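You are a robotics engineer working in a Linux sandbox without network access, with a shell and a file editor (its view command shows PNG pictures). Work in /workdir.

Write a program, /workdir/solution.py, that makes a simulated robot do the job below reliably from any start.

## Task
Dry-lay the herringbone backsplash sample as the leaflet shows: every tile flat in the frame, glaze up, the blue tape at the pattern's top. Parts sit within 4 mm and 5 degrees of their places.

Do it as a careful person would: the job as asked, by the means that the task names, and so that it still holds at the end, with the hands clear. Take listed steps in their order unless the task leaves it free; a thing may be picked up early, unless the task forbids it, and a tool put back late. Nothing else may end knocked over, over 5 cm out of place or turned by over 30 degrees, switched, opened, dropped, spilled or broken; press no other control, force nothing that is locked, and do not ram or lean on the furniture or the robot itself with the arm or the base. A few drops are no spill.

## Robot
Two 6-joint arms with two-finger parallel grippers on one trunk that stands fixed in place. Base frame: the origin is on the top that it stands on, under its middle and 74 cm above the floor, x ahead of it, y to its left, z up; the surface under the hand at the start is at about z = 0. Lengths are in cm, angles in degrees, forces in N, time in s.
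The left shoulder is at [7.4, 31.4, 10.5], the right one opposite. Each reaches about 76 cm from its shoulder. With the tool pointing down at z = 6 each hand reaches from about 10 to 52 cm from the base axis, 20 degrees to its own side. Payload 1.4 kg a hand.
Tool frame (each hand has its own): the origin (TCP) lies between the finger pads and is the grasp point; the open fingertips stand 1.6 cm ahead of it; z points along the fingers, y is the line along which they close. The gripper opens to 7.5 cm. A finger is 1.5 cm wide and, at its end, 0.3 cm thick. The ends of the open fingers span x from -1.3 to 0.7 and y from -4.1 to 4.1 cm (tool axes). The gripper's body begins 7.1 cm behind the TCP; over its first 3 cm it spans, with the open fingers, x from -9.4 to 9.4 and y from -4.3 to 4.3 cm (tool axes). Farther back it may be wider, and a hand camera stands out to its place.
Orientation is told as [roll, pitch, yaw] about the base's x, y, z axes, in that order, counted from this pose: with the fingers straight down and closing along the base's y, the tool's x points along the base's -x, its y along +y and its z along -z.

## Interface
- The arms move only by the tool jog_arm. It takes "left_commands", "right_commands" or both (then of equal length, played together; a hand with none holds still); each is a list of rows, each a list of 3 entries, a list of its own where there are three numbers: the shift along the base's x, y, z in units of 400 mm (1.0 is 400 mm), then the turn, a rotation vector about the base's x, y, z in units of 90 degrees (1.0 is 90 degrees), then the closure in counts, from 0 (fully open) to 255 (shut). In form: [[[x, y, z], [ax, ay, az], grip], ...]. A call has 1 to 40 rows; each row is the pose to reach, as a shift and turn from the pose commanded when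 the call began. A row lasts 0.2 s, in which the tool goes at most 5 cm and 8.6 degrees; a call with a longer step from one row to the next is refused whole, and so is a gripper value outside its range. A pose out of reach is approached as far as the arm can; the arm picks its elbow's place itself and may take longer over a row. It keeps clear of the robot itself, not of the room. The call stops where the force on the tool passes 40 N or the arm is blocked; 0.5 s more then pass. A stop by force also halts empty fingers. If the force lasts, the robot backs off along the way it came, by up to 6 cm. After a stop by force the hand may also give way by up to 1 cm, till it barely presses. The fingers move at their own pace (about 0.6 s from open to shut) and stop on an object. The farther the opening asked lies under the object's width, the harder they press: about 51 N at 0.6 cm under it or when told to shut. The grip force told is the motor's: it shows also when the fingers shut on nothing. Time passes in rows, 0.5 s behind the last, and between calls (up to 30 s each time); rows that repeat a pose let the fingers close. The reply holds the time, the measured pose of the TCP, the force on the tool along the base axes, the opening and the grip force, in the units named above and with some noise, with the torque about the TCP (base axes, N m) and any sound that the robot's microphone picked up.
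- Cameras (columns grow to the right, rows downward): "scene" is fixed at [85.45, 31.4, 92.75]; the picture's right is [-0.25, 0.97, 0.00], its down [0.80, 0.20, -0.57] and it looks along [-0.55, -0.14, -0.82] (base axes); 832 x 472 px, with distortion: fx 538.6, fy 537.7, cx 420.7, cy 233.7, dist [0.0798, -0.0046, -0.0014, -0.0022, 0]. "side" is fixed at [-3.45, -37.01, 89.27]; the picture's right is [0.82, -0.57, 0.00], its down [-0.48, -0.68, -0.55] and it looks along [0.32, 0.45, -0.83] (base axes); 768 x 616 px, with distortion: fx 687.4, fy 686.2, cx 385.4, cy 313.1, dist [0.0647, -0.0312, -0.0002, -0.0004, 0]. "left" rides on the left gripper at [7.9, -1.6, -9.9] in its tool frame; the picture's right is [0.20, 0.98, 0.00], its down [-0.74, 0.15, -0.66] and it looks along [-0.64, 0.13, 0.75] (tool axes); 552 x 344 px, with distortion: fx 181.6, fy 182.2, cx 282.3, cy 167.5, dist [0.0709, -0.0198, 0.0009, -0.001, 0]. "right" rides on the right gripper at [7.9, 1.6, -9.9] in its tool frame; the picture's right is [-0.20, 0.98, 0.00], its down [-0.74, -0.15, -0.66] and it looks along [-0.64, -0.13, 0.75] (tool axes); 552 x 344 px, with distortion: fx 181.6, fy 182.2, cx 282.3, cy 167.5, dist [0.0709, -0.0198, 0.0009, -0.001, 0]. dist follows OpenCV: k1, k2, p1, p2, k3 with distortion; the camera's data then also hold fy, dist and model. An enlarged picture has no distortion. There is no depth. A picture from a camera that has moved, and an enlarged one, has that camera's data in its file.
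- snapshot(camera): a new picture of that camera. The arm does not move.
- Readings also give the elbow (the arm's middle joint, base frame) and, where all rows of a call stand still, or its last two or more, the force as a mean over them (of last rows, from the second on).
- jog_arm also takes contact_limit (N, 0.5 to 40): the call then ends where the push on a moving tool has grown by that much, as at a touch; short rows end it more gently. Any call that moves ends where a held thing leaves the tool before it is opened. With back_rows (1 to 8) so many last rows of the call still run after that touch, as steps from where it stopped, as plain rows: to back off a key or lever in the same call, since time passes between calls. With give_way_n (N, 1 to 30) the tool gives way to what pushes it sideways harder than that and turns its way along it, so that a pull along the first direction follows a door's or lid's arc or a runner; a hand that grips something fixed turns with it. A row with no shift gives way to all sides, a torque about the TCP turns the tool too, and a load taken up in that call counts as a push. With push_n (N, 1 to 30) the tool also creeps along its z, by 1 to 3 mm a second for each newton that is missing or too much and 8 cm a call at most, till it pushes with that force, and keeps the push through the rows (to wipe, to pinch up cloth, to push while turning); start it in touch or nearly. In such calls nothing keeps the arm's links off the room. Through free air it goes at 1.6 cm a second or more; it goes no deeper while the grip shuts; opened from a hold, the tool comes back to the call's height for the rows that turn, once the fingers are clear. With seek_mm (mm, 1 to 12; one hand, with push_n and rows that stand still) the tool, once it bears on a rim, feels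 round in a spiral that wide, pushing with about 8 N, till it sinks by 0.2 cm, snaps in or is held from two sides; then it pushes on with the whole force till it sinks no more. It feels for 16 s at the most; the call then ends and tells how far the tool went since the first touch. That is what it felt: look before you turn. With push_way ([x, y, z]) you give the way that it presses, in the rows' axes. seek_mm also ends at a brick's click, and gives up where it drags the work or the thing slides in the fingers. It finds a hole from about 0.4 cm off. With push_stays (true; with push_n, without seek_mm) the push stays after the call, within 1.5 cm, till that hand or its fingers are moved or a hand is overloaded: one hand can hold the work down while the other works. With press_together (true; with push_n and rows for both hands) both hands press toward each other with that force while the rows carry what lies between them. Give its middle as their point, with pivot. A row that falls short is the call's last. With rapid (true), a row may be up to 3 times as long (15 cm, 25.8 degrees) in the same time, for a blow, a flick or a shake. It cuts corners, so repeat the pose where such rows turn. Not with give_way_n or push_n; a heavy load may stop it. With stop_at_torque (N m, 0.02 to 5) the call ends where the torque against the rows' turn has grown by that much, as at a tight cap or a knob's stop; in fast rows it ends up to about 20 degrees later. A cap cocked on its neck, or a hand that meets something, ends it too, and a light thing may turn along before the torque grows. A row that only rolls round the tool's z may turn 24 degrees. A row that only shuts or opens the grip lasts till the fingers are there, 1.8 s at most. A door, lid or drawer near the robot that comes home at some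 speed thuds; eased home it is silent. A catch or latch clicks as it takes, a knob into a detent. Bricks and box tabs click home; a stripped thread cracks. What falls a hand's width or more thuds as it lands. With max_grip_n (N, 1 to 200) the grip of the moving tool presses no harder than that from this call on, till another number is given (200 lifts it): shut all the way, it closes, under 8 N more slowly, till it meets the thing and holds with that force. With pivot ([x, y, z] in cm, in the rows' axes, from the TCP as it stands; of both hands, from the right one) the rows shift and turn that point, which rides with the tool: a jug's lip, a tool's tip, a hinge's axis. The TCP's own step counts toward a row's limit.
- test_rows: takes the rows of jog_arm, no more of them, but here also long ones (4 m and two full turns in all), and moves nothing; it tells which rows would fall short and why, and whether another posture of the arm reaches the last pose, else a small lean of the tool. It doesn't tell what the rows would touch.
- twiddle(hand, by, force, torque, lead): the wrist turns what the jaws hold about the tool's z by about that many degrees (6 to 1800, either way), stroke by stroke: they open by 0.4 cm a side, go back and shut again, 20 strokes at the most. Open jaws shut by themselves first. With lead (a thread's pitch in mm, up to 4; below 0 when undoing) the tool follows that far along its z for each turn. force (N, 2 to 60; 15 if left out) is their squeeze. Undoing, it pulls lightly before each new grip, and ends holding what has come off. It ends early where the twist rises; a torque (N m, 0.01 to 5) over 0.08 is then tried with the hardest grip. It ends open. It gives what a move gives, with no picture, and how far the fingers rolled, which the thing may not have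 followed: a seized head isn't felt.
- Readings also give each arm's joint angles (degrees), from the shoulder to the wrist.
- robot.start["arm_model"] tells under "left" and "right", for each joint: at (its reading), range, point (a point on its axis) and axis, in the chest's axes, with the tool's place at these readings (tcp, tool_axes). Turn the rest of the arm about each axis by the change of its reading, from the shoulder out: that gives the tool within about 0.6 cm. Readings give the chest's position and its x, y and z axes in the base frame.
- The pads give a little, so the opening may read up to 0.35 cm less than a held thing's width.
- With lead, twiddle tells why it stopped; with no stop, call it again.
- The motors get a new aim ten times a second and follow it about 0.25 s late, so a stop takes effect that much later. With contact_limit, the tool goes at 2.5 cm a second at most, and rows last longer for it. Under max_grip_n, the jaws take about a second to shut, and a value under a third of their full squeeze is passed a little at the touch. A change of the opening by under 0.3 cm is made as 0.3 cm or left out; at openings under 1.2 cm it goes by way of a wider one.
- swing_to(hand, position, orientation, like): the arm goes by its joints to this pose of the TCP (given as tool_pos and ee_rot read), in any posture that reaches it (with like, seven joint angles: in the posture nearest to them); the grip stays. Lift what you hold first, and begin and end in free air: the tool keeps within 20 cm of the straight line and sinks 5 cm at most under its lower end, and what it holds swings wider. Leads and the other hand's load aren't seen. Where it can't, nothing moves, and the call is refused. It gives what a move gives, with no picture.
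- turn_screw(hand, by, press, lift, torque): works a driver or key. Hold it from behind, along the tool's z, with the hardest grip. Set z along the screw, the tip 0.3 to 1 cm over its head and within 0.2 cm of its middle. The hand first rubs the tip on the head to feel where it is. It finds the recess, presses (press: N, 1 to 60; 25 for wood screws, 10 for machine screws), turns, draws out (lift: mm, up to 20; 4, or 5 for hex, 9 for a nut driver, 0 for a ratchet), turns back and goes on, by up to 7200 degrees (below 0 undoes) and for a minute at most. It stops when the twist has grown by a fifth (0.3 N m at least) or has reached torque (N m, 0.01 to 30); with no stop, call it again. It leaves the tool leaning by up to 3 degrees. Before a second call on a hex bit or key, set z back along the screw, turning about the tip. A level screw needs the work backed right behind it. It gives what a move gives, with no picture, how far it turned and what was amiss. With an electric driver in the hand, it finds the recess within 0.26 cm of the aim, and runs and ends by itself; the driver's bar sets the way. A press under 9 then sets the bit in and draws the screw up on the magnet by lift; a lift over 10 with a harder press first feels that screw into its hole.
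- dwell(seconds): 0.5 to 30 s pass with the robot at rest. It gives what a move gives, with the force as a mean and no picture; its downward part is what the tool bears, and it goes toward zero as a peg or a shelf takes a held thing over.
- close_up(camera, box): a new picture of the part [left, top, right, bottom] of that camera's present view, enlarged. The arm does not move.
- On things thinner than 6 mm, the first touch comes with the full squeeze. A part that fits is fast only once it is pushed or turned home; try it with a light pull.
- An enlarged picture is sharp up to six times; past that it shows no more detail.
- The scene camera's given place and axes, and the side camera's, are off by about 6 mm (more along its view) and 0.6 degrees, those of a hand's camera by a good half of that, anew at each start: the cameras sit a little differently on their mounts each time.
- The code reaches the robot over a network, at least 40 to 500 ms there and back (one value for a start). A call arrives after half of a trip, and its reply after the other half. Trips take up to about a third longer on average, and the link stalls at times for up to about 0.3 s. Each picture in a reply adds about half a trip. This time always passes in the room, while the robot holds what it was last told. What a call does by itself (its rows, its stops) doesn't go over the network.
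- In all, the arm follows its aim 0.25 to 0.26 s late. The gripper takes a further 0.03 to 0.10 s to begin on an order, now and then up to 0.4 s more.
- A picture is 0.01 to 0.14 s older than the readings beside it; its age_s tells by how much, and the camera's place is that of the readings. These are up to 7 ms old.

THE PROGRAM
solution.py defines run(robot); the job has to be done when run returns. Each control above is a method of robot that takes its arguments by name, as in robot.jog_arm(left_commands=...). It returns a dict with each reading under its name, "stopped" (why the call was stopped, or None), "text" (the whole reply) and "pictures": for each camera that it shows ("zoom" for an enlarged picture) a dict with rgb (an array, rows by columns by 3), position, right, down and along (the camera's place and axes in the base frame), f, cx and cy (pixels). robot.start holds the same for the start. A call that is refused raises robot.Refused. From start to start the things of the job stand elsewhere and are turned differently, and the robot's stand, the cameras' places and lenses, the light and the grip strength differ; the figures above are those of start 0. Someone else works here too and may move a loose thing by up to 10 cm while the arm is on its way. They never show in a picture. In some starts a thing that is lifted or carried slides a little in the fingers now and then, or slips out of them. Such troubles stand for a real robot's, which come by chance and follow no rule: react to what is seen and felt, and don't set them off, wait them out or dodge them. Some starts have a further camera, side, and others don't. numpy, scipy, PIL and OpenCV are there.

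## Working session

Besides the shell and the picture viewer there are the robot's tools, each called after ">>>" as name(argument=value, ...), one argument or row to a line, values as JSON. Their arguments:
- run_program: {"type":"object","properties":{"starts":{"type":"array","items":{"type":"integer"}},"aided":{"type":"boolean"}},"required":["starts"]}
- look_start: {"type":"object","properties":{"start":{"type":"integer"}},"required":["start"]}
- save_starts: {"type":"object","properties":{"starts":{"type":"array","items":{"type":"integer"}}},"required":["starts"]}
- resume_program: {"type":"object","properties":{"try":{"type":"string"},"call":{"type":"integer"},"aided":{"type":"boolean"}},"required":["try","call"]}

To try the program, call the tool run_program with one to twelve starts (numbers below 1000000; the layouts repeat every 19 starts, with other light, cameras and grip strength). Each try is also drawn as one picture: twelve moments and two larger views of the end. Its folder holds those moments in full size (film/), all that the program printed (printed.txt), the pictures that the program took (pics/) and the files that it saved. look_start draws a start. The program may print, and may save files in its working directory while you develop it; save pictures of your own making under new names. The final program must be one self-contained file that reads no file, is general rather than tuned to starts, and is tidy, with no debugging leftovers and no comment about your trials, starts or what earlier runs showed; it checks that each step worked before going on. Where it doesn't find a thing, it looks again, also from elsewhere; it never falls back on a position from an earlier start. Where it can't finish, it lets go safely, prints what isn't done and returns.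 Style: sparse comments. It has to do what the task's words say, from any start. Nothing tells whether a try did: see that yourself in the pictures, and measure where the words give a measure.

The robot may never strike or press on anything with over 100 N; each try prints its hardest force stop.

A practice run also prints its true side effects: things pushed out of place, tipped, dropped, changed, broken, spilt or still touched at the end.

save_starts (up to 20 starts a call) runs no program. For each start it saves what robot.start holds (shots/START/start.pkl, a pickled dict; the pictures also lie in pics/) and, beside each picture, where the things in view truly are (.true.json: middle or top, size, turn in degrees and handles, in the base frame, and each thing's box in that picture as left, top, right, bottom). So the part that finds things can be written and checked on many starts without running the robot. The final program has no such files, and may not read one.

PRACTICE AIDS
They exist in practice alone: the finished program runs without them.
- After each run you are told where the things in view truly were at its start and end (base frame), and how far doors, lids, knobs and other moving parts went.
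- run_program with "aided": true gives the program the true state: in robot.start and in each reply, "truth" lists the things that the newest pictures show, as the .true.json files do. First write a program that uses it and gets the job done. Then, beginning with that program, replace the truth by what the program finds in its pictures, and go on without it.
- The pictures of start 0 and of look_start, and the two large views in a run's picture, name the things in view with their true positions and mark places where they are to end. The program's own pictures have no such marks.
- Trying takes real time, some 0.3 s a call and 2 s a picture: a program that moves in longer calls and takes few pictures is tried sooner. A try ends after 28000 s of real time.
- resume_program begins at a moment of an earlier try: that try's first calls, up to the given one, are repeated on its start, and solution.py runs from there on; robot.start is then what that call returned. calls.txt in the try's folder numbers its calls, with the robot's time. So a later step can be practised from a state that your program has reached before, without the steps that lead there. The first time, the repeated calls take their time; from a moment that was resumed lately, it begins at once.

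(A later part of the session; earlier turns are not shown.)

```bash
cd /workdir && sed -n 820,1180p main.py
```

```text
            axes.append(G[:3, :3] @ axis)
            points.append(apply(G, point))
            R = turn(axis * angle)
            G = G @ pose(R, point - R @ point)
        return G @ self.home, np.array(axes), np.array(points)

    def jacobian(self, q, offset=np.eye(4)):
        T, axes, points = self.chain(q)
        return T, np.vstack([cross(axes, (T @ offset)[:3, 3] - points).T, axes.T])

    def joints(self, read):
        q = self.q
        for _ in range(3):
            T, J = self.jacobian(q)
            q = q + np.linalg.solve(J, diff(read, T))
        return q

    def camera(self, q, play, faults=None):
        x = self.faults if faults is None else faults
        T, axes, points = self.chain(q)
        hand = (T[:3, 3] + points[4]) / 2
        loads = cross(np.array([points[2], hand, hand, hand]) - points[[1, 1, 2, 3]], np.array([0, 0, -1 / 30]))
        sag = (loads * axes[[1, 1, 2, 3]]).sum(1) * x[6:10]
        q = q + x[:6] + [(x[10] - .1 * DEG) * play[0], sag[0] + sag[1], sag[2], sag[3], x[11] * play[4], 0]
        return pose(turn(x[15:18]), x[12:15]) @ self.chain(q)[0] @ self.told_mount @ pose(turn(x[21:]), x[18:21])

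    def leverage(self, q, play):
        T = self.camera(q, play)
        return np.array([diff(self.camera(q, play, self.faults + step), T) / 1e-4
                         for step in np.eye(len(self.faults)) * 1e-4]).T

    def sureness(self, q):
        J = self.jacobian(q, self.told_mount)[1] * .06 * DEG
        return np.linalg.inv(J @ J.T + np.diag([.02] * 3 + [.03 * DEG] * 3) ** 2)

    def tool(self, q=None):
        return self.camera(self.q if q is None else q, self.play) @ inv(self.mount)

    def solve(self, T):
        """The joint readings that put the fingers at T, or None out of reach."""
        wrist = apply(T, (-4.5, 0, -16.6))[:2] - self.foot
        bearing = np.arctan2(wrist[1], wrist[0])
        q = np.array([-bearing * self.out, .6, 1.4, 1.1, np.pi / 2, wrap(yaw_of(T @ DOWN) - bearing) * self.out])
        for _ in range(15):
            step = np.linalg.solve(self.jacobian(q)[1], diff(T, self.tool(q)))
            q = q + step / max(1, np.abs(step).max() / .5)
            if np.abs(step).max() < 3e-4:
                return q
        return None

    def can(self, T, margin=3, spare=3):
        """Whether T is in reach, with a margin to the joints' ends (degrees) and room to spare (mm)."""
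        q = self.solve(T)
        if q is None or q[2] < (11 + min(margin, 3)) * DEG:
            return False
        ends = np.minimum(q - self.limits[:, 0], self.limits[:, 1] - q)
        return ends.min() > margin * DEG and self.clear(q, spare)

    def takes(self, T, margin=3):
        return self.can(T, margin) and self.can(raised(T, 1.1))

    def eased(self, T):
        """T, leant outward as far as the reach demands."""
        out = np.r_[T[:2, 3] - self.foot, 0]
        axis = cross(out / norm(out), np.array([0, 0, 1.]))
        for lean in range(0, 30, 2):
            leant = nudge(T, np.r_[0, 0, 0, axis * lean * DEG])
            q = self.solve(leant)
            if q is not None and q[2] > 14 * DEG and q[3] < self.limits[3, 1] - 2 * DEG:
                return leant
        raise Trouble("a pose is out of reach")

    def as_modelled(self, view, T):
        """A pose seen in a fitted view, shifted by what the model misses there."""
        return self.camera(view.q, view.play) @ inv(view.T) @ T

    def clear(self, q, spare=1):
        """Whether the arm keeps off the robot's feet, its pole and the things on the bench."""
        (read, _, joints), T = self.chain(q), self.tool(q)
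        for P in (apply(read, HAND), apply(T, HAND)):
            if min(apart(P, self.foot), apart(P, self.foot * [1, -1]), apart(P, (0, 0)) + 1.3) < 6 + spare / 10:
                return False
        return apart(joints[:4], (0, 0)) > 8.2 + spare / 10 and (not self.obstacles or self.obstacles(T, spare / 10))

    def at(self, bearing, radius, heading, z=HIGH):
        """A pose with the fingers down; angles count outward, heading from the bearing."""
        a = bearing * self.out * DEG
        return planar(*self.foot + radius * np.array([np.cos(a), np.sin(a)]), z, a + heading * self.out * DEG) @ DOWN

    def reading(self, T):
        return self.chain(self.solve(self.eased(T)))[0]

    def play_rows(self, reads, **options):
        """Runs through poses that are given as readings."""
        while reads:
            reads = self.line(self.aim, reads[0], 4) + reads[1:]
            batch, reads = reads[:20], reads[20:]
            rows = [[(d[:3] / 40).tolist(), (d[3:] / (90 * DEG)).tolist(), self.closure]
                    for d in (diff(T, self.aim) for T in batch)]
            reply = self.robot.jog_arm(**{self.side + "_commands": rows}, **options)
            self.take(reply)
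            short = reply["stopped"] or options or any("out of reach" in key for key in reply)
            self.aim = self.read if short or norm(diff(self.read, batch[-1])[:3]) > .8 else batch[-1]
            if reply["stopped"]:
                raise Trouble(reply["stopped"])
            if self.held and self.gap < self.held.shape.width - .6:
                raise Trouble("the tile slipped out")

    def line(self, start, end, stride):
        d = diff(end, start)
        n = int(max(norm(d[:3]) / stride, norm(d[3:]) / (7.5 * DEG))) + 1
        return [nudge(start, d * (i + 1) / n) for i in range(n)]

    def move(self, T, stride=2., **options):
        """Goes straight to T and returns how far (cm) it came to rest above it."""
        goal = self.reading(T)
        self.play_rows(self.line(self.aim, goal, stride) + [goal], **options)
        return diff(self.read, goal)[2]

    def rise(self, by):
        self.move(raised(self.tool(), by), 1)

    def hover(self, T, within):
        """Comes to T with a run-up, as the joints stick in short moves."""
        goal = self.reading(T)
        start = self.chain(self.solve(self.eased(raised(T, .5))) + np.radians([.6, 0, 0, 0, 1.1, 1.1]))[0]
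        for _ in range(4):
            self.play_rows(self.line(self.aim, start, 2) + [start] + self.line(start, goal, .35) + [goal])
            miss = diff(self.read, goal)
            self.aim = nudge(self.aim, .4 * miss)
            if norm(miss[:3] * [1, 1, .6]) + 4 * norm(miss[3:]) < within:
                break

    def sweep(self, a, b):
        """Joint readings from a to b, with the fingers' height changing evenly."""
        za, zb = self.tool(a)[2, 3], self.tool(b)[2, 3]
        path = []
        for k in np.linspace(0, 1, int(np.abs(b - a).max() / (12 * DEG)) + 3)[1:]:
            T = self.tool(a + k * (b - a))
            path.append(self.solve(self.eased(raised(T, za + k * (zb - za) - T[2, 3]))))
        return path

    def routes(self, a, b, height):
        yield [a, b]
        for radius, limits in itertools.product((32, 24, 19), ((-60, 60), (0, 0), (90, 90), (-90, -90))):
            stops = [self.solve(self.at(-q[0] / DEG, radius, np.clip(q[5] / DEG, *limits), height)) for q in (a, b)]
            yield from ([a, stops[0], b], [a, stops[1], b], [a, *stops, b])

    def travel(self, T, height=CARRY, strict=True):
        """Goes up, over and down to T, drawing the hand in where something is in the way."""
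        up, over = (self.solve(self.eased(raised(P, max(0, height - P[2, 3])))) for P in (self.tool(), T))
        end = self.solve(self.eased(T))
        paths = []
        for route in self.routes(up, over, height):
            path = [q for a, b in zip(route, route[1:]) for q in self.sweep(a, b)]
            paths.append((sum(not self.clear(q) for q in path[:-1]), path))
            if paths[-1][0] == 0:
                break
        reads = [self.aim]
        for q in [up, up] + min(paths, key=lambda found: found[0])[1] + [over]:
            reads += self.line(reads[-1], self.chain(q)[0], 4)
        goal = self.chain(end)[0]
        self.play_rows(reads[1:] + self.line(reads[-1], goal, 1) + [goal])
        if strict and norm(diff(self.read, goal)[:3]) > 1.5:
            raise Trouble("the arm didn't get there")

    def open(self, gap):
        self.closure, self.held = closure(gap), None
        self.play_rows([self.aim] * 2)

    def look(self, box=NEAR):
        reply = self.robot.close_up(camera=self.side, box=[int(v) for v in self.size * box])
        return View(self, reply["pictures"]["zoom"])

    def hold(self, tile):
        self.held, tile.anchor, tile.slack = tile, tile.T, np.array([.5, .05, .2, .6 * DEG, 3 * DEG, .6 * DEG])

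    def see_held(self):
        """Looks at the held tile; returns the view and how far the tile has moved in the fingers."""
        view, held = self.look(), self.held
        own, before = copy.copy(view), held.corners()
        own.T = self.mount
        share = agreement(fit_edges([own], [held], (.25, .12, .08)))
        if share < .8:
            trials = []
            for x, pitch in itertools.product((-1, 0, 1), np.radians([-24, -12, 0, 12, 24])):
                trial = Tile(held.shape, pose(turn([0, pitch, 0]), (x, 0, TIP)) @ pose(p=(0, 0, -TIP)) @ held.anchor)
                trial.slack = held.slack * [2, 1, 1, 3, 3, 3]
                trials.append((agreement(fit_edges([own], [trial], (.6, .3, .15, .08))), trial.T))
            best, T = max(trials, key=lambda trial: trial[0])
            if best > share + .08:
                share, held.T, held.anchor = best, T, T
        note("held", share, "tip", (inv(held.shape.pinch) @ inv(held.T))[:3] @ (0, 0, TIP, 1), "rpy", Rotation.from_matrix((inv(held.shape.pinch) @ inv(held.T))[:3, :3]).as_euler("xyz", degrees=True))
        if share < .5:
            raise Trouble("the tile is not seen in the fingers")
        view.hand = view.hand | view.cover(inv(self.mount) @ held.T, [held.shape.solid], .015)
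        return view, norm(held.corners() - before).max()

    def find_fingers(self, views):
        """Fits the camera's seat to the fingers' outlines."""
        hand = Body(inv(self.told_mount))
        edges = [finger_edges(view.gap, self.told_mount[1, 3]) for view in views]
        shades = [cv2.GaussianBlur(view.rgb.sum(2), (0, 0), 1.5) for view in views]

        def contrast(T):
            total = 0
            for view, E, shade in zip(views, edges, shades):
                inner, outer = (np.clip(view.project(apply(T, E[:, :3] + k * E[:, 3:6])), 0, view.size - 1)
                                .round().astype(int) for k in (.12, -.12))
                total += np.clip(shade[outer[:, 1], outer[:, 0]] - shade[inner[:, 1], inner[:, 0]], -70, 70).sum()
            return total

        span = np.arange(-1.2, 1.21, .12)
        hand.expect(max((nudge(hand.T, np.r_[d, 0, 0, 0]) for d in itertools.product(span, span, (-.6, 0, .6))),
                        key=contrast), 1, 1, .2, .2)
        for view in views:
            view.T, view.hand = pose(), 0 * view.hand
        for reach in (.2, .1, .06):
            marks = [m for view, E in zip(views, edges) for m in edge_marks(view, hand, reach, E)]
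            adjust(marks, [hand])
        self.mount = inv(hand.T)
        note("fingers", self.side, diff(self.mount, self.told_mount), agreement(marks))
        return agreement(marks) > .6


# The job

class Job:
    # Bearing, radius and heading of the hand for the survey.
    INBOARD = [(5, 24, 15), (-5, 31, -30), (-15, 20, 40), (-30, 30, 35), (-45, 40, -5), (-45, 34, -50),
               (-45, 26, -95), (-60, 24, -50), (-25, 22, -10)]
    OUTBOARD = [(15, 28, 20), (35, 32, -45), (40, 36, 5), (50, 25, 10), (60, 24, 95), (72, 24, 40)]
    ACROSS = [(-10, 38, 0), (-25, 40, -30), (-35, 34, 10), (-20, 28, -50), (-40, 22, 20)]

    def __init__(self, robot):
        self.robot = robot
        self.arms = [Arm(robot, side) for side in ("left", "right")]
        shapes = []
        self.places = [Place(name, corners, shapes) for name, corners in PATTERN]
        self.bench, self.busy, self.blocked, self.avoided = None, None, False, []

    def park(self, arm):
        arm.travel(arm.at(25, 18, 0, 17), HIGH, False)

    def use(self, arm):
        for other in self.arms:
            if other is not arm and self.busy is not arm:
                self.park(other)
        self.busy = arm

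    def tour(self, arm, stops):
        self.use(arm)
        views = []
        for i, stop in enumerate(stops):
            arm.travel(arm.at(*stop, HIGH - 3 * (i % 2)), strict=False)
            views.append(arm.look(WHOLE))
        return views

    def views_of(self, point, arm):
        """Near views of a spot from different sides."""
        self.use(arm)
        arm.open(1)
        out = point[:2] - arm.foot
        spot = arm.foot + out * np.clip(norm(out), 19, 45) / norm(out)
        headings = np.arctan2(out[1], out[0]) + np.arange(-105, 106, 15) * DEG
        poses = [arm.eased(planar(*spot, 10, h) @ DOWN @ pose(p=(-2, 0, 0))) for h in headings]
        poses, views = [T for T in poses if arm.can(T, 1)], []
        for T in poses[::max(1, (len(poses) - 1) // 2)][:3] or [arm.at(*self.INBOARD[-2])]:
            arm.travel(T, strict=False)
            views.append(arm.look())
        return views

    def calibrate(self, arm):
        self.use(arm)
        views = []
        for stop in self.INBOARD[:4]:
            arm.travel(arm.at(*stop))
            for gap in (7.5, 3.6):
                arm.open(gap)
                views.append(arm.look(FINGERS))
            if arm.find_fingers(views):
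                return arm.open(1)
        raise Trouble(f"the {arm.side} camera doesn't show its fingers")

    def align(self, views):
        """Calibrates the arms roughly, so that their views agree on where the blobs are."""
        for radius, outlier in ((4, 8), (3.5, 4), (2.5, 2), (2, 1)):
            spots = [spot for spot in gather(views, radius) if len(spot.blobs) > 1]
            for spot in spots:
                spot.expect(pose(p=[*spot.T[:2, 3], ON_BOARD]), 10, .3, 1, 1)
            adjust([centre_marks(b, spot) for spot in spots for b in spot.blobs], spots, views, self.arms, 3, outlier)
        note("spots", len(spots), [len(s.blobs) for s in spots])
        return spots

    def survey(self):
        views = []
        for arm in self.arms:
            self.calibrate(arm)
            views += self.tour(arm, self.INBOARD)
        self.align(views)
        frame = find_frame(views)
        if frame is None:
            views += [view for arm in self.arms for view in self.tour(arm, self.ACROSS)]
            self.align(views)
            frame = find_frame(views)
        if frame is None:
            raise Trouble("the frame was not found")
        self.arms.sort(key=lambda arm: norm(arm.foot - frame.T[:2, 3]))
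        views += self.tour(self.arms[0], self.OUTBOARD)
        spots = self.align(views)
        marks = fit_edges(views, [frame], (.6, .4, .25))
        for _ in range(2):
            spots, bench = gather(views, 2, spots), Bench(frame, self.places)
            bench.identify(spots)
            marks = fit_edges(views, [frame] + bench.loose, (.4, .25, .15), True, self.arms)
            note("survey", len(bench.loose), [round(float(agreement(marks, b)), 2) for b in [frame] + bench.loose], "afloat", max(abs(t.afloat) for t in bench.loose))
        self.bench, bench.T = bench, levelled(frame.T, 0)
        for arm in self.arms:
            arm.obstacles = bench.clear
        note("state", self)

    def follow_frame(self):
        """Finds the frame again; the laid tiles go with it."""
        bench = self.bench
        views = self.tour(self.arms[0], self.INBOARD[:6])
        frame = find_frame(views)
        if frame:
            fit_edges(views, [frame], (.25, .15), True)
            for tile in bench.laid():
                tile.T = frame.T @ inv(bench.frame.T) @ tile.T
            bench.frame = frame

    def goals(self, place, grasp, margin):
        """The poses of the tile in its place that the laying arm reaches with this grasp."""
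        arm = self.arms[0]
        return [T for T in self.bench.poses(place)
                if arm.can(T @ grasp, 3 + margin, margin) and arm.can(raised(T @ grasp, 1.6), margin, margin)]

    def laying_grasps(self, place):
        return [(pitch, grasp) for pitch in (0, 5, 10) for grasp in place.shape.grasps(PINCH, pitch)
                if self.goals(place, grasp, 3)]

    def finger_room(self, tile, grasp):
        tips = apply(tile.T @ grasp, [(x, s * tile.shape.width / 2, TIP) for x in (-.7, 0, .7) for s in (-1, 1)])
        return self.bench.room(tips, tile).min() if tips[:, 2].min() > .05 else 0

    def plans(self, tile, place):
        """Arms and grasps that lay the tile, then those that at least lift it."""
        options = [(self.arms[0], grasp) for _, grasp in self.laying_grasps(place) if tile.flat]
        pitches, rolls = (0, 8, -8, 16, -16, 24, -24, 32), (0, 3, -3, 6, -6) + (() if tile.flat else (11, -11))
        ways = sorted(itertools.product(pitches, rolls, tile.shape.shifts), key=lambda way: np.abs(way) @ [1, 4, 5])
        options += [(arm, grasp) for (pitch, roll, shift), arm in itertools.product(ways, self.arms)
                    for grasp in tile.shape.grasps(DEEP - min(abs(roll), 6) / 60, pitch, roll, shift)]
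        return ((arm, grasp) for arm, grasp in options
                if self.finger_room(tile, grasp) > .75 and arm.takes(tile.T @ grasp))

    def find(self, shape):
        """A loose tile of this shape; looks around where one was lost, then everywhere."""
        bench = self.bench
        if shape in bench.missing() and shape in bench.lost:
            point = bench.lost[shape][:3, 3]
```

```bash
cd /workdir && sed -n 1180,1560p main.py
```

```text
            point = bench.lost[shape][:3, 3]
            arm = min(self.arms, key=lambda arm: norm(arm.foot - point[:2]) - 8 * (arm is self.busy))
            views = self.views_of(point, arm)
            bench.locate(views)
            bench.rescan(views)
            if shape in bench.missing():
                bench.hunt(shape, views)
        rounds = [(arm, self.INBOARD + self.ACROSS) for arm in self.arms] + [(self.arms[0], self.OUTBOARD)]
        for arm, stops in rounds:
            if shape in bench.missing():
                self.use(arm)
                arm.open(1)
                bench.rescan(self.tour(arm, stops))
        tiles = [tile for tile in bench.loose if tile.shape is shape]
        if not tiles:
            raise Trouble("the tile was not found")
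        return max(tiles, key=lambda tile: (tile.T[2, 3] > ON_BOARD + .3, bench.loose.index(tile)))

    def approach(self, arm, tile, target):
        """Comes down by sight toward target(tile's pose); returns that pose as the arm's model has it."""
        self.use(arm)
        views = []
        for up in (5.5, 1.8):
            T = target(tile.T)
            back = 0 if views else max(-3, apply(inv(T), tile.corners())[:, 0].max() - 7)
            poses = [T @ pose(p=(back, 0, -up)), raised(T @ pose(p=(back, 0, 0)), up), raised(T, min(up, 4))]
            above = next((P for P in poses if arm.can(arm.eased(P), 1)), poses[-1])
            arm.move(above, 1) if views else arm.travel(above)
            views.append(arm.look())
            before = tile.T
            if len(views) == 1:
                blobs = views[0].blobs_at(tile) or arm.look(WHOLE).blobs_at(tile)
                if blobs:
                    self.bench.recognise(tile, blobs[0])
            share = self.bench.settle(tile, views, True)
            note("settle", share, tile.flat, tile.afloat, tile.T[:3, 3], tile.T[:2, 2], diff(tile.T, before) * [1, 1, 1, 57, 57, 57])
            if share < (.7 if tile.T[2, 3] < ON_BOARD + .3 else .5):
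                self.bench.forget(tile)
                raise Trouble("it is no longer there")
            if not arm.can(target(tile.T), 1, 0) or norm(diff(target(tile.T), T)[3:]) > 25 * DEG:
                raise Trouble("it lies otherwise than it did")
        return arm.as_modelled(views[-1], tile.T)

    def pick(self, arm, tile, grasp):
        shape = tile.shape
        spare = np.clip(self.finger_room(tile, grasp) / 2 - .15, .22, .8 if tile.flat else .55)
        arm.closure = closure(shape.width + 2 * spare)
        T = self.approach(arm, tile, lambda T: T @ grasp)
        arm.hover(T @ raised(grasp, 1), .1)
        short = arm.move(T @ grasp, .3)
        if short > .25:
            raise Trouble("the fingers met something")
        arm.open(0)
        note("grip", arm.side, arm.gap, shape.width, arm.squeeze, "short", short)
        if not shape.width - .45 < arm.gap < shape.width + .3:
            raise Trouble("the fingers missed it")
        self.bench.forget(tile)
        arm.hold(Tile(shape, inv(grasp)))
        arm.see_held()
        arm.rise(2.5)

    def stroke(self, arm, tip, path):
        """Runs a fingertip slowly along a path that begins in free air."""
        arm.hover(pose(p=path[0]) @ tip, .08)
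        reads = [arm.aim]
        for point in path[1:]:
            reads += arm.line(reads[-1], arm.reading(pose(p=point) @ tip), .3)
            reads.append(reads[-1])
        arm.play_rows(reads[1:])
        note("stroked", arm.force, diff(arm.read, reads[-1])[:3])
        arm.rise(3)

    def presser(self, spot, way):
        """An arm, and the tool's pose about a fingertip, for pressing on a spot and drawing it that way."""
        for arm, lean, heading in itertools.product(sorted(self.arms, key=lambda arm: norm(arm.foot - spot[:2])),
                                                    (5, 14, 22, 30, 38), (0, 35, -35, 70, -70, 105, -105)):
            out = spot[:2] - arm.foot
            tip = planar(0, 0, 0, np.arctan2(out[1], out[0]) + heading * DEG) @ DOWN
            tip = tip @ pose(turn([0, -lean * DEG, 0])) @ pose(p=(-.62, 0, -TIP))
            if arm.takes(pose(p=spot) @ tip, 6) and arm.can(pose(p=spot + [*way, -.6]) @ tip):
                return arm, tip
        raise Trouble("neither hand reaches it")

    def draw_out(self, tile):
        """Drags a tile that the fingers can't take: onto the board, toward an arm and into the open."""
        bench, point, slope = self.bench, np.zeros(3), tile.T[:2, 2] / max(.2, norm(tile.T[:2, 2]))
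        overhangs = tile.overhangs()
        if not tile.flat:
            depth = min(1, .05 * tile.shape.area)
            inset = tile.edges[:, :3] + depth * tile.edges[:, 3:6]
            inset = inset[outside(tile.shape.outline, inset) < -.95 * depth]
            point = inset[(apply(tile.T, inset)[:, 2] * (1 if overhangs else -1)).argmax()]
        tipped = tipped_up if overhangs else np.copy
        flat = tipped(tile.T)
        home = min((arm.foot for arm in self.arms), key=lambda foot: norm(foot - flat[:2, 3]))
        rim = apply(levelled(flat, apply(flat, point)[2] - .7), tile.edges[::3, :3])

        def worth(way):
            path = bench.room(rim + np.linspace(.25, 1, 4)[:, None, None] * [*way, 0], tile).min(1)
            spill = max(0, outside(bench.board(), flat[:2, 3] + way) + 2) if flat[2, 3] > THICK + .4 else 0
            return 4 * min(path.min(), .3) + min(path[-1], 2) + (-.3 if overhangs else .3) * slope @ way \
                - 2 * spill - .2 * abs(norm(flat[:2, 3] + way - home) - 32)

        way = max((reach * way for reach in (2.5, 4, 5.5) for way in COMPASS[::5]), key=worth)
        note("draw", overhangs, tile.T[:3, 3], tile.T[:2, 2], apply(tile.T, point), apply(flat, point), way)
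        arm, tip = self.presser(apply(tile.T, point), way)
        self.use(arm)
        arm.open(0)
        T = self.approach(arm, tile, lambda T: pose(p=apply(T, point)) @ tip)
        down = apply(tipped(T), point) - [0, 0, PRESS]
        tile.T = nudge(tipped(tile.T), np.r_[way, 0, 0, 0, 0])
        bench.forget(tile)
        self.stroke(arm, tip, [apply(T, point) + [0, 0, .4], apply(T, point), down, down + [*way, 0]])

    def steer(self, arm, goal):
        """Looks; returns the corners' errors, the tool pose for the goal and how far the tile has slid."""
        view, slid = arm.see_held()
        if agreement(self.bench.locate([view]), self.bench.frame) < .5:
            self.follow_frame()
            raise Trouble("the frame is not where it was")
        now, outline = view.T @ inv(arm.mount) @ arm.held.T, arm.held.shape.outline
        error = apply(now, outline) - apply(goal, outline)
        note("steer", diff(now, goal) * [1, 1, 1, 57, 57, 57], norm(error[:, :2]).max(), "slid", slid, "F", arm.force[2])
        return error, arm.as_modelled(view, goal @ inv(arm.held.T)), slid

    def headroom(self, held, goal):
        """How far above its place a tile has to stay for the fingertips to clear what lies around."""
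        tips = apply(goal @ inv(held.T), [(x, s * (held.shape.width / 2 + y), TIP)
                                          for x in (-.8, 0, .9) for y in (.15, .8) for s in (-1, 1)])
        return max(.1, (self.bench.height(tips, 0, self.bench.laid()) - tips[:, 2]).max() + .08)

    def lay(self, arm, place):
        held, bench = arm.held, self.bench
        goal = min(self.goals(place, inv(held.T), 0), key=lambda T: abs(arm.solve(T @ inv(held.T))[5]))
        arm.travel(raised(goal @ inv(held.T), 2.2))
        T = self.steer(arm, goal)[1]
        shift = bench.roomiest(held.shape, goal) @ inv(goal)
        note("shift", diff(shift @ goal, goal) * [1, 1, 1, 57, 57, 57])
        goal, T, sidesteps = shift @ goal, shift @ T, [.12, -.24]
        for attempt in range(9):
            arm.hover(raised(T, 1.35), .08)
            error, T, _ = self.steer(arm, goal)
            if norm(error[:, :2]).max() > .08 + .015 * attempt:
                continue
            lift = self.headroom(held, goal)
            arm.move(raised(T, lift), .3)
            error, T, slid = self.steer(arm, goal)
            caught = slid > .12 or error[:, 2].max() > lift + .3
            if norm(error[:, :2]).max() < .13 + .015 * attempt and not caught:
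                break
            if caught and not sidesteps and norm(error[:, :2]).max() < .3 and place.troubles > 1:
                break
            arm.move(raised(T, 1.5), .5)
            if caught and sidesteps:
                shift = pose(p=sidesteps.pop(0) * T[:3, 0] * [1, 1, 0])
                goal, T = shift @ goal, shift @ T
            elif caught:
                self.blocked = True
                raise Trouble("it doesn't go in")
        else:
            raise Trouble("the hand doesn't settle over the place")
        note("release", attempt, lift, arm.force)
        arm.open(held.shape.width + .5)
        place.tile = Tile(held.shape, goal)
        arm.move(raised(arm.tool(), 3) @ pose(p=(1.5, 0, 0)), 1)
        place.done = self.inspect(place, [arm.look()], .2)[0]

    def inspect(self, place, views, limit):
        """Whether a tile lies flat in its place, and how well the views show it."""
        bench, tile = self.bench, place.tile
        share = agreement(bench.locate(views, [tile]), tile)
        up = bench.astray(place, tile)[:, 2]
        tile.flat = np.ptp(up) < .4 and abs(up.mean()) < .35
        if tile.flat:
            tile.T = levelled(tile.T, LAID)
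            share = agreement(bench.locate(views, [tile], True), tile)
        side = bench.astray(place, tile)[:, :2]
        note("LAID", place.name, len(views), share, side.mean(0), norm(side).max(), up)
        return tile.flat and share > .75 and norm(side).max() < limit, share

    def correct(self, place):
        """Looks at a doubtful tile, and nudges it home or counts it as loose again."""
        bench, tile = self.bench, place.tile
        for limit in (.24, .27, .3, .33, .35):
            place.done, share = self.inspect(place, self.views_of(tile.T[:3, 3], self.arms[0]), limit)
            if place.done:
                return
            if share < .6 or not self.mend(place):
                break
        place.done = tile.flat and share > .6 and norm(bench.astray(place, tile)).max() < .36
        if not place.done:
            bench.forget(tile)
            if share > .6:
                bench.loose.append(tile)
            raise Trouble("it doesn't lie in its place")

    def mend(self, place):
        """Pushes a tile home by the edge that stands out most. Returns whether there is one."""
        bench, tile, arm = self.bench, place.tile, self.arms[0]
        E = tile.edges
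        P, ways = apply(tile.T, E[:, :3]), E[:, 3:6] @ tile.T[:3, :3].T * [1, 1, 0]
        error = bench.astray(place, tile, E[:, :3])
        need = -(error * ways).sum(1)
        lane = P[:, None] + np.linspace(-1.2, 0, 4)[:, None] * ways[:, None]
        z = bench.height(lane, .45 if not tile.flat else 0, bench.tiles(tile)).max(1) + .25
        z = z if tile.flat else np.maximum(z, LAID + .15)
        worth = np.where(P[:, 2] > z + .25, need + .4 * error[:, 2], -1)
        if worth.max() < .1:
            return False
        weights = np.exp(worth / .08) * (ways @ ways[worth.argmax()] > .8)
        i = norm(P - weights @ P / weights.sum()).argmin()
        i = i if worth[i] > 0 else worth.argmax()
        spot, way = np.r_[P[i, :2], z[i]], ways[i] / norm(ways[i])
        tip = self.pusher(arm, spot, way)
        note("mend", tile.flat, spot, way, need[i], error[i, 2])
        arm.open(0)
        arm.travel(pose(p=spot - .5 * way + [0, 0, 2.2]) @ tip)
        view = arm.look()
        bench.locate([view])
        spot = arm.as_modelled(view, pose(p=spot))[:3, 3]
        start, length = spot - .5 * way, max(need[i], 0) + (.08 if tile.flat else .45)
        tile.T = nudge(tile.T, np.r_[way * max(need[i], 0) / 2, 0, 0, 0])
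        self.stroke(arm, tip, [np.r_[start[:2], P[i, 2] + .3], start, spot + length * way])
        return True

    def pusher(self, arm, spot, way):
        """The tool's pose about the leading point of its shut fingers, for pushing that way."""
        for heading, lean in itertools.product((90, -90, 180, 60, -60, 120, -120, 150, -150), (0, 5, 10)):
            R = planar(0, 0, 0, np.arctan2(way[1], way[0]) + heading * DEG) @ DOWN @ pose(turn([0, -lean * DEG, 0]))
            x, y, _ = way @ R[:3, :3]
            tip = R @ pose(p=(-.62 * np.clip(3 * x, -1, 1), -.33 * np.clip(3 * y, -1, 1), -TIP))
            if arm.takes(pose(p=spot) @ tip, 5):
                return tip
        raise Trouble("the hand can't push there")

    def stage(self, arm, place=None):
        """Sets the held tile down, if possible so that the laying hand can take it."""
        held, main = arm.held, self.arms[0]
        grasps = self.laying_grasps(place) if place else []
        grasps = [grasp for pitch, grasp in grasps if pitch == grasps[0][0]]

        def cost(points):
            stretch = sum(np.maximum(0, np.abs(norm(points - foot) - 30) - 10) for foot in (arm.foot, main.foot))
            shunned = sum(np.maximum(0, 10 - norm(points - point)) for point in self.avoided)
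            return stretch + 3 * shunned + .1 * norm(points - arm.tool()[:2, 3])

        spots = self.bench.free_spots(held.shape, cost)[:1500]
        handy = (spot for spot in spots if any(main.takes(spot @ grasp, 10) for grasp in grasps))
        spot = next((spot for spot in itertools.chain(handy, spots) if arm.takes(spot @ inv(held.T))), None)
        if spot is None:
            raise Trouble("there is no room to set it down")
        note("stage", spot[:3, 3], yaw_of(spot) / DEG)
        arm.travel(raised(spot @ inv(held.T), 1.5))
        arm.see_held()
        short = arm.move(raised(spot @ inv(held.T), .15), .4)
        slid = arm.see_held()[1]
        note("staged", short, slid)
        if short > .45 or slid > .6:
            self.avoided.append(spot[:2, 3])
            raise Trouble("something lies under it")
        arm.open(held.shape.width + 1)
        self.bench.loose.append(Tile(held.shape, spot))
        arm.rise(3)

    def can_lay(self, arm, place):
        if arm is not self.arms[0] or self.blocked or place.tile or arm.held.shape is not place.shape:
            return False
        depths = -apply(inv(arm.held.T), [(-.6, 0, TIP), (.7, 0, TIP)])[:, 2]
        return depths.max() < .66 + .02 * place.steps and self.goals(place, inv(arm.held.T), 0)

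    def fetch(self, place):
        """Picks a tile up for this place; troubles lead to other grasps."""
        tile = self.find(place.shape)
        if tile.T[2, 3] > FLOOR and norm(self.bench.astray(place, tile)[:, :2]).max() < (.5, 1.6)[place.troubles % 2]:
            self.bench.loose.remove(tile)
            place.tile = tile
            return
        plans = list(itertools.islice(self.plans(tile, place), place.troubles // 2 * 3 + 1))
        note("PICK", place.name, plans and plans[-1][0].side, tile.T[:3, 3], tile.flat)
        if plans and (place.troubles % 4 > 1 or not tile.overhangs()) and place.troubles % 6 < 5:
            self.pick(plans[-1][0], tile, plans[-1][1])
        else:
            self.draw_out(tile)

    def recover(self):
        """Frees the hand after a step has gone wrong."""
        arm = self.busy
        if arm.held and arm.gap < arm.held.shape.width - .6:
            self.bench.lost[arm.held.shape], arm.held = arm.tool() @ arm.held.T, None
        if not arm.held and arm.gap > 2.5:
            arm.open(min(7.5, arm.gap + .4))
        arm.rise(max(.5, CARRY - arm.tool()[2, 3]))

    def review(self, limit):
        """Looks the whole sample over, and reopens the places whose tiles are in doubt."""
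        bench = self.bench
        views = [view for y in (5, -5) for view in self.views_of(apply(bench.frame.T, (0, y, 0)), self.arms[0])]
        marks = bench.locate(views, bench.laid())
        if agreement(marks, bench.frame) < .5:
            self.follow_frame()
            raise Trouble("the frame is not where it was")
        for place in self.places:
            if place.tile:
                error, share = bench.astray(place, place.tile), agreement(marks, place.tile)
                side, up = norm(error[:, :2]), error[:, 2]
                note("final", place.name, share, error[:, :2].mean(0), side.max(), up.min(), up.max())
                place.done = share > .7 and side.max() < limit and np.ptp(up) < .4 and up.mean() < .35
                if place.done:
                    place.tile.T = levelled(place.tile.T, LAID)
        self.blocked = False

    def step(self, place):
        arm = self.busy
        if arm.held:
            self.lay(arm, place) if self.can_lay(arm, place) else self.stage(arm, place)
        elif self.blocked:
            self.review(.22)
        elif place.tile:
            self.correct(place)
        else:
            self.fetch(place)

    def work(self):
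        """Works on the first place that isn't done, until a review finds none."""
        reviews, shaken = 0, False
        while True:
            place = next((place for place in self.places if not place.done), None)
            if place and place.steps > 30 or reviews > 4:
                raise Trouble("it keeps going wrong")
            try:
                if shaken:
                    shaken = False
                    self.recover()
                if place:
                    place.steps += 1
                    self.step(place)
                else:
                    reviews += 1
                    self.review(.33 + .015 * reviews)
                    if all(place.done for place in self.places):
                        return
            except (Trouble, self.robot.Refused) as trouble:
                note("TROUBLE", trouble)
                shaken = True
                if place:
                    place.troubles += 1

    def finish(self):
        """Sets down what is still held and takes the hands away."""
        for _ in range(3):
            try:
                self.recover()
                if self.busy.held:
                    self.stage(self.busy)
                for arm in self.arms:
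                    self.park(arm)
                return
            except (Trouble, self.robot.Refused) as trouble:
                print("While clearing up:", trouble)


def run(robot):
    job = Job(robot)
    try:
        job.survey()
        job.work()
    except (Trouble, robot.Refused) as trouble:
        print("Stopped:", trouble)
    job.finish()
    left = [place.name for place in job.places if not place.done]
    print("Not laid: " + ", ".join(left) if left else "Every tile is laid and checked.")
```

```bash
cd /workdir && cat devhook.py build.sh lg.py ed.py replay.py cl.py vw.py t_cmd.py
```

```text
# ---- dev only
import pickle as _pk, time as _tm, traceback as _tb
_LOG = []
np.set_printoptions(precision=2, suppress=True, linewidth=200)
class _Rec:
    def __init__(s, robot):
        s.robot, s.start, s.Refused, s.calls, s.seen = robot, robot.start, robot.Refused, [], {}
    def __getattr__(s, name):
        def call(**kw):
            r = getattr(s.robot, name)(**kw)
            k = dict(r)
            k["pictures"] = {c: {a: b for a, b in p.items() if a != "rgb"} for c, p in r.get("pictures", {}).items()}
            s.calls.append((name, kw, k))
            odd = [x for x in r if not x.startswith(("left_", "right_", "chest", "time", "text", "pic", "stopped", "stops so far", "truth", "left joints", "right joints"))]
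            if odd and name == "jog_arm": note("KEYS", [(x[:60], r[x]) for x in odd])
            return r
        return call
def note(*what):
    if str(what[0]) == "state":
        j = what[1]
        _DUMP.append(dict(n=len(_REC[0].calls), frame=j.bench.frame.T, loose=[(t.shape.colour, round(t.shape.area, 1), t.T, t.shape.outline) for t in j.bench.loose],
                          laid=[p.tile and p.tile.T for p in j.places], arms=[(a.faults, a.mount) for a in j.arms]))
        return
    _LOG.append(f"{len(_REC[0].calls)} " + " ".join(str(round(float(w), 2)) if isinstance(w, (float, np.floating)) else str(w).replace("np.float64", "") for w in what))
_DUMP, _REC = [], [None]
_run = run
def run(robot):
    _REC[0] = rec = _Rec(robot); t0 = _tm.process_time()
    try:
        _run(rec)
    except Exception:
        _LOG.append(_tb.format_exc()); print(_tb.format_exc()[-150:])
    finally:
        _LOG.append(f"cpu {_tm.process_time()-t0:.0f}")
        if type(robot).__name__ != "Replay":
            if robot.start.get("truth"):
                for c in robot.start["pictures"]:
                    if c in ("scene", "side"): rec.snapshot(camera=c)
            _pk.dump(dict(start={k: v for k, v in robot.start.items()}, calls=rec.calls, dump=_DUMP), open("rec.pkl", "wb"))
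            open("log.txt", "w").write("\n".join(_LOG) + "\n")
cd /workdir; cat main.py devhook.py $1 > solution.py; python -c "import solution"
import sys,re,glob,pickle,collections,numpy as np,tr
# usage: lg.py RUNPREFIX [maxlines]
mx=int(sys.argv[2]) if len(sys.argv)>2 else 14
for d in sorted(glob.glob('runs/'+sys.argv[1]+'*'),key=lambda d:int(d.split('start')[1])):
    try: L=open(d+'/log.txt').read().split('\n')
    except Exception: print('=====',d,'no log'); continue
    r=pickle.load(open(d+'/rec.pkl','rb'))
    hard=[c[2]['stops so far'] for c in r['calls'] if 'stops so far' in c[2]]
    s=int(d.split('start')[1])
    print('=====',d,'L%d'%(s%19),tr.verdict(d)[:200],'calls',len(r['calls']),hard[-1:] or '',open(d+'/printed.txt').read().strip()[-60:].replace('Every tile is laid and checked.','.'),
      'stagings',sum(' stage ' in l for l in L),'att',''.join(l.split()[2] for l in L if ' release ' in l))
    out=[]
    for i,l in enumerate(L):
        w=l.split()
        if len(w)<2 or w[0]=='cpu': continue
        if w[1] in('TROUBLE','draw','rescan','mend','hunt','DROP') or not w[0].isdigit(): out.append(l[:150])
        elif w[1]=='KEYS': out.append(l[:12]+l[70:150]) if not any('KEYS' in o for o in out[-1:]) else 0
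        elif w[1]=='survey' and 'survey' not in L[i+1] and (w[2]!='14' or float(w[-1])>.5): out.append(' '.join(w[:3]+w[-5:]))
    print('\n'.join('  '+o for o in out[:mx]+(['... %d more'%(len(out)-mx)] if len(out)>mx else [])))
class Ed:
    def __init__(s): s.t=open('/workdir/main.py').read()
    def rep(s,a,b):
        assert s.t.count(a)==1,(s.t.count(a),a); s.t=s.t.replace(a,b)
    def between(s,a,b,new):
        assert s.t.count(a)==1,(s.t.count(a),a); i=s.t.index(a); j=s.t.index(b,i+1); s.t=s.t[:i]+new+s.t[j:]
    def save(s): open('/workdir/main.py','w').write(s.t)
import pickle,glob,sys,cv2,numpy as np
class End(BaseException): pass
class Replay:
    replay=True
    class Refused(Exception): pass
    def __init__(s,d,stop=None):
        r=pickle.load(open(d+'/rec.pkl','rb')); s.start,s.calls,s.i,s.k,s.stop=r['start'],r['calls'],0,0,stop
        s.files=sorted(glob.glob(d+'/pics/*_zoom.png'),key=lambda f:int(f.split('/')[-1].split('_')[0]))
    def __getattr__(s,name):
        def call(**kw):
            if s.i>=len(s.calls) or s.i==s.stop: raise End()
            n,k,r=s.calls[s.i]
            if n!=name:
                if name=='close_up':
                    s.i+=1; return call(**kw)
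                return dict(s.last)
            s.i+=1; r=dict(r)
            if n=='close_up':
                r['pictures']={'zoom':dict(r['pictures']['zoom'],rgb=cv2.imread(s.files[s.k])[...,::-1])}; s.k+=1
            elif n=='jog_arm': s.last=r
            return r
        return call
def load():
    import types; m=types.ModuleType('m'); exec(compile(open('/workdir/main.py').read()+open('/workdir/devhook.py').read(),'/workdir/main.py','exec'),m.__dict__); return m
if __name__=='__main__':
    m=load()
    try: m.run(Replay(sys.argv[1],int(sys.argv[2]) if len(sys.argv)>2 else None))
    except End: pass
    print('\n'.join(m._LOG))
import pickle,sys,numpy as np
np.set_printoptions(precision=2,suppress=True,linewidth=220)
r=pickle.load(open(sys.argv[1]+'/rec.pkl','rb'))
for i in range(int(sys.argv[2])-1,int(sys.argv[3])):
    n,k,x=r['calls'][i]
    if n=='jog_arm':
        s='left' if 'left_commands' in k else 'right'; rows=k[s+'_commands']
        print(i+1,s[0],len(rows),np.array(rows[-1][0])*40,np.array(rows[-1][1])*90,x[s+'_tool_pos'],x[s+'_ee_rot'],'F',x[s+'_wrist_force'],x[s+'_joint angles'],x[s+'_finger_gap'],x['time'],x['stopped'] or '')
    else: print(i+1,n)
import sys,glob,cv2,numpy as np
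d=sys.argv[1]; F=sorted(glob.glob(d+'/pics/*_zoom.png'),key=lambda f:int(f.split('/')[-1].split('_')[0]))
import pickle; N=[i+1 for i,c in enumerate(pickle.load(open(d+'/rec.pkl','rb'))['calls']) if c[0]=='close_up']
sel=[]
for a in sys.argv[2:]:
    a=int(a); sel.append(F[a] if a<0 else F[int(np.argmin(np.abs(np.array(N)-a)))])
ims=[cv2.putText(cv2.resize(cv2.imread(f),(552,344)),str(N[F.index(f)]),(5,335),0,.7,(0,255,255),2) for f in sel]
c=min(3,len(ims))
while len(ims)%c: ims.append(ims[0]*0)
cv2.imwrite('viz/z.png',np.vstack([np.hstack(ims[i:i+c]) for i in range(0,len(ims),c)]))
import pickle,sys,numpy as np,main as M
from scipy.spatial.transform import Rotation as Ro
np.set_printoptions(precision=1,suppress=True,linewidth=220)
def series(d,s):
    r=pickle.load(open(d+'/rec.pkl','rb'))
    class R: start=r['start']
    arm=M.Arm(R,s); C=arm.read; out=[]
    for i,(n,k,x) in enumerate(r['calls']):
        if n!='jog_arm' or s+'_commands' not in k: continue
        row=k[s+'_commands'][-1]; C=M.nudge(C,np.r_[np.array(row[0])*40,np.array(row[1])*np.pi/2]); arm.take(x)
        odd=[v for kk,v in x.items() if 'out of reach' in kk]
        try: qc=np.degrees(arm.joints(C))
        except Exception: qc=np.zeros(6)
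        out.append((i+1,M.diff(C,arm.read)*[1,1,1,57,57,57],qc-np.degrees(arm.q),np.degrees(arm.q),odd or x['stopped']))
        if odd or x['stopped']: C=arm.read
    return out
if __name__=='__main__':
    for o in series(sys.argv[1],sys.argv[2]):
        if int(sys.argv[3])<=o[0]<=int(sys.argv[4]): print(*o[:4],str(o[4])[:60] if o[4] else '')
```

```bash
cd /workdir && grep -n -E "PICK|stage|TROUBLE|LAID" runs/019_start0/log.txt | tail -40 | cut -c1-170; cat t_plan.py | head -40; cat tr.py
```

```text
330:486 staged -0.03 0.02
331:488 PICK teal lower left left [14.03 -1.94  1.9 ] True
337:497 stage [14.03 -1.94  1.9 ] 140.0
340:501 staged -0.08 0.0
341:503 PICK teal lower left left [14.03 -1.94  1.9 ] True
347:512 stage [14.03 -1.94  1.9 ] 140.0
350:516 staged 0.01 0.02
351:518 PICK teal lower left left [14.03 -1.94  1.9 ] True
357:528 stage [14.03 -1.94  1.9 ] 140.0
360:532 staged -0.02 0.03
361:534 PICK teal lower left left [14.03 -1.94  1.9 ] True
367:543 stage [14.03 -1.94  1.9 ] 140.0
370:547 staged -0.04 0.02
371:549 PICK teal lower left left [14.03 -1.94  1.9 ] True
377:558 stage [14.03 -1.94  1.9 ] 140.0
380:562 staged -0.06 0.02
381:564 PICK teal lower left left [14.03 -1.94  1.9 ] True
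387:573 stage [14.03 -1.94  1.9 ] 140.0
390:577 staged -0.03 0.01
391:579 PICK teal lower left left [14.03 -1.94  1.9 ] True
397:588 stage [14.03 -1.94  1.9 ] 140.0
400:592 staged -0.01 0.04
401:594 PICK teal lower left left [14.03 -1.94  1.9 ] True
407:604 stage [14.03 -1.94  1.9 ] 140.0
410:608 staged -0.08 0.01
411:610 PICK teal lower left left [14.03 -1.94  1.9 ] True
417:619 stage [14.03 -1.94  1.9 ] 140.0
420:623 staged -0.06 0.01
421:625 PICK teal lower left left [14.03 -1.94  1.9 ] True
427:634 stage [14.03 -1.94  1.9 ] 140.0
430:638 staged 0.02 0.02
431:640 PICK teal lower left left [14.03 -1.94  1.9 ] True
437:649 stage [14.03 -1.94  1.9 ] 140.0
440:653 staged 0.04 0.02
441:655 PICK teal lower left left [14.03 -1.94  1.9 ] True
447:664 stage [14.03 -1.94  1.9 ] 140.0
450:668 staged -0.05 0.04
451:670 PICK teal lower left left [14.03 -1.94  1.9 ] True
457:680 stage [14.03 -1.94  1.9 ] 140.0
460:684 staged -0.08 0.02
"""offline planning check on true layouts with ideal arms"""
import pickle,sys,time,numpy as np
from replay import load
from t_det import truth,kind
import vis
m=load()
K2={'pent':0,'TL':1,'wtri':2,'R1':3,'L1':4,'W1':5,'W2':8,'W4':9,'L3':10,'stri':12}
def make(s):
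    class R: start=pickle.load(open(f'/workdir/shots/{s}/start.pkl','rb'))
    j=m.Job(R); tr=truth(s); f=[t for t in tr if t['name']=='tile sample frame'][0]
    j.frame=m.Body(m.planar(*f['centre'][:2],m.RIM,np.radians(f['yaw'])),m.frame_edges())
    for t in tr:
        if kind(t): j.loose.append(m.Tile(j.places[K2[kind(t)]].shape,vis.truth_pose(t,kind(t))))
    j.arms.sort(key=lambda arm: m.norm(arm.foot - j.frame.T[:2, 3]))
    return j
"""truth helpers: python tr.py RUN  -> error of laid tiles at end, in frame axes"""
import pickle,sys,numpy as np,importlib
import main as M
np.set_printoptions(precision=2,suppress=True,linewidth=200)
_sh=[]; PL=[M.Place(n,c,_sh) for n,c in M.PATTERN]
# box centre of each place in frame axes, truth yaw relative to the frame's
def box_centre(P,yaw):
    R=M.turn([0,0,yaw])[:2,:2]; L=P[:,:2]@R
    return R@((L.min(0)+L.max(0))/2), np.ptp(L,axis=0)
def tiles(truth): return [t for t in truth if t['name'].endswith('tile')]
def frame(truth): return next((t for t in truth if 'frame' in t['name']),None)
def errors(truth,F=None):
    f=frame(truth)
    if F is None: F=M.planar(*f['centre'][:2],M.RIM,np.radians(f['yaw']))
    out=[]
    for p in PL:
        P=M.apply(F@p.T,p.shape.outline); best=None
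        for t in tiles(truth):
            if t['name'].split()[0]!=p.shape.colour: continue
            for k in range(8):
                yaw=M.yaw_of(F)+k*np.pi/4
                c,s=box_centre(P,yaw); dy=np.degrees(M.wrap(np.radians(t['yaw'])-yaw))
                if np.abs(s-t['size'][:2]).max()<.25 and abs(dy)<=22.5:
                    d=np.array(t['centre'][:2])-c
                    if best is None or M.norm(d)<M.norm(best[0]): best=(d,dy,t['centre'][2]-3.0,t['tilt'])
        out.append(best)
    return out
def verdict(run):
    r=pickle.load(open(run+'/rec.pkl','rb'))
    T=[c[2]['truth'] for c in r['calls'][-2:] if c[2].get('truth')]
    if not T: return 'no truth'
    T=max(T,key=len); E=errors(T)
    bad=[(p.name,e and (e[0].round(2),e[1].round(0),round(e[2],1),e[3])) for p,e in zip(PL,E) if e is None or M.norm(e[0])>.4 or abs(e[1])>5 or abs(e[2])>.15 or e[3]>2]
    ok=[e for e in E if e is not None and M.norm(e[0])<1]
    return ('OK' if not bad else 'BAD %d %s'%(len(bad),bad[:2]))+' maxerr %.2f maxyaw %.0f'%(max([M.norm(e[0]) for e in ok] or [0]),max([abs(e[1]) for e in ok] or [0]))
if __name__=='__main__':
    for run in sys.argv[1:]:
        print(run,verdict(run))
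        r=pickle.load(open(run+'/rec.pkl','rb'))
        T=max([c[2]['truth'] for c in r['calls'][-2:] if c[2].get('truth')],key=len)
        for p,e in zip(PL,errors(T)): print('  ',p.name,e)
```

```bash
cd /workdir && grep -n -E "KEYS|TROUBLE|PICK|draw" runs/019_start7/log.txt | head -40 | cut -c1-260
```

```text
9:64 PICK teal top right corner right [ 35.43 -26.59   1.9 ] True
19:82 PICK teal top right corner left [26.48  9.28  3.53] True
42:109 PICK teal top left corner left [47.55 47.26  1.91] True
43:111 TROUBLE the arm didn't get there
44:112 KEYS [('left hand out of reach, approached as far as the arm can', "row 1 (row 1: the arm can't take that pose from this posture; short by 0.0 cm and 6.0 degrees)")]
45:113 PICK teal top left corner left [47.55 47.26  1.91] True
49:119 KEYS [('left hand out of reach, approached as far as the arm can', 'row 5 (row 5: joint 4 at its end (1 is at the shoulder); short by 0.4 cm and 2.0 degrees)')]
50:120 KEYS [('left hand out of reach, approached as far as the arm can', 'row 4 (row 4: joint 4 at its end (1 is at the shoulder); short by 0.4 cm and 2.0 degrees)')]
51:121 KEYS [('left hand out of reach, approached as far as the arm can', 'row 3 (row 3: joint 4 at its end (1 is at the shoulder); short by 0.3 cm and 2.0 degrees)')]
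55:126 KEYS [('left hand out of reach, approached as far as the arm can', 'row 1 (row 1: joint 4 at its end (1 is at the shoulder); short by 3.0 cm and 2.0 degrees)')]
56:127 TROUBLE the arm didn't get there
61:134 PICK teal top left corner left [32.52 51.27  1.9 ] True
81:156 PICK white top triangle left [16.61 56.33  1.89] True
107:181 PICK teal upper right right [ 48.8  -15.69   1.92] True
117:198 PICK teal upper right left [26.48  9.28  3.53] True
140:223 PICK teal upper left [] [14.58 36.47  1.78] False
141:223 draw True [14.58 36.47  1.78] [-0.23  0.  ] [16.74 32.98  2.31] [17.02 32.98  1.9 ] [5.31 1.42]
142:223 TROUBLE neither hand reaches it
143:225 PICK teal upper left [] [14.58 36.47  1.78] False
144:225 draw True [14.58 36.47  1.78] [-0.23  0.  ] [16.74 32.98  2.31] [17.02 32.98  1.9 ] [5.31 1.42]
145:225 TROUBLE neither hand reaches it
146:227 PICK teal upper left [] [14.58 36.47  1.78] False
147:227 draw True [14.58 36.47  1.78] [-0.23  0.  ] [16.74 32.98  2.31] [17.02 32.98  1.9 ] [5.31 1.42]
148:227 TROUBLE neither hand reaches it
149:229 PICK teal upper left [] [14.58 36.47  1.78] False
150:229 draw True [14.58 36.47  1.78] [-0.23  0.  ] [16.74 32.98  2.31] [17.02 32.98  1.9 ] [5.31 1.42]
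151:229 TROUBLE neither hand reaches it
152:231 PICK teal upper left [] [14.58 36.47  1.78] False
153:231 draw True [14.58 36.47  1.78] [-0.23  0.  ] [16.74 32.98  2.31] [17.02 32.98  1.9 ] [5.31 1.42]
154:231 TROUBLE neither hand reaches it
155:233 PICK teal upper left [] [14.58 36.47  1.78] False
156:233 draw True [14.58 36.47  1.78] [-0.23  0.  ] [16.74 32.98  2.31] [17.02 32.98  1.9 ] [5.31 1.42]
157:233 TROUBLE neither hand reaches it
158:235 PICK teal upper left [] [14.58 36.47  1.78] False
159:235 draw True [14.58 36.47  1.78] [-0.23  0.  ] [16.74 32.98  2.31] [17.02 32.98  1.9 ] [5.31 1.42]
160:235 TROUBLE neither hand reaches it
161:237 PICK teal upper left [] [14.58 36.47  1.78] False
162:237 draw True [14.58 36.47  1.78] [-0.23  0.  ] [16.74 32.98  2.31] [17.02 32.98  1.9 ] [5.31 1.42]
163:237 TROUBLE neither hand reaches it
164:239 PICK teal upper left [] [14.58 36.47  1.78] False
```

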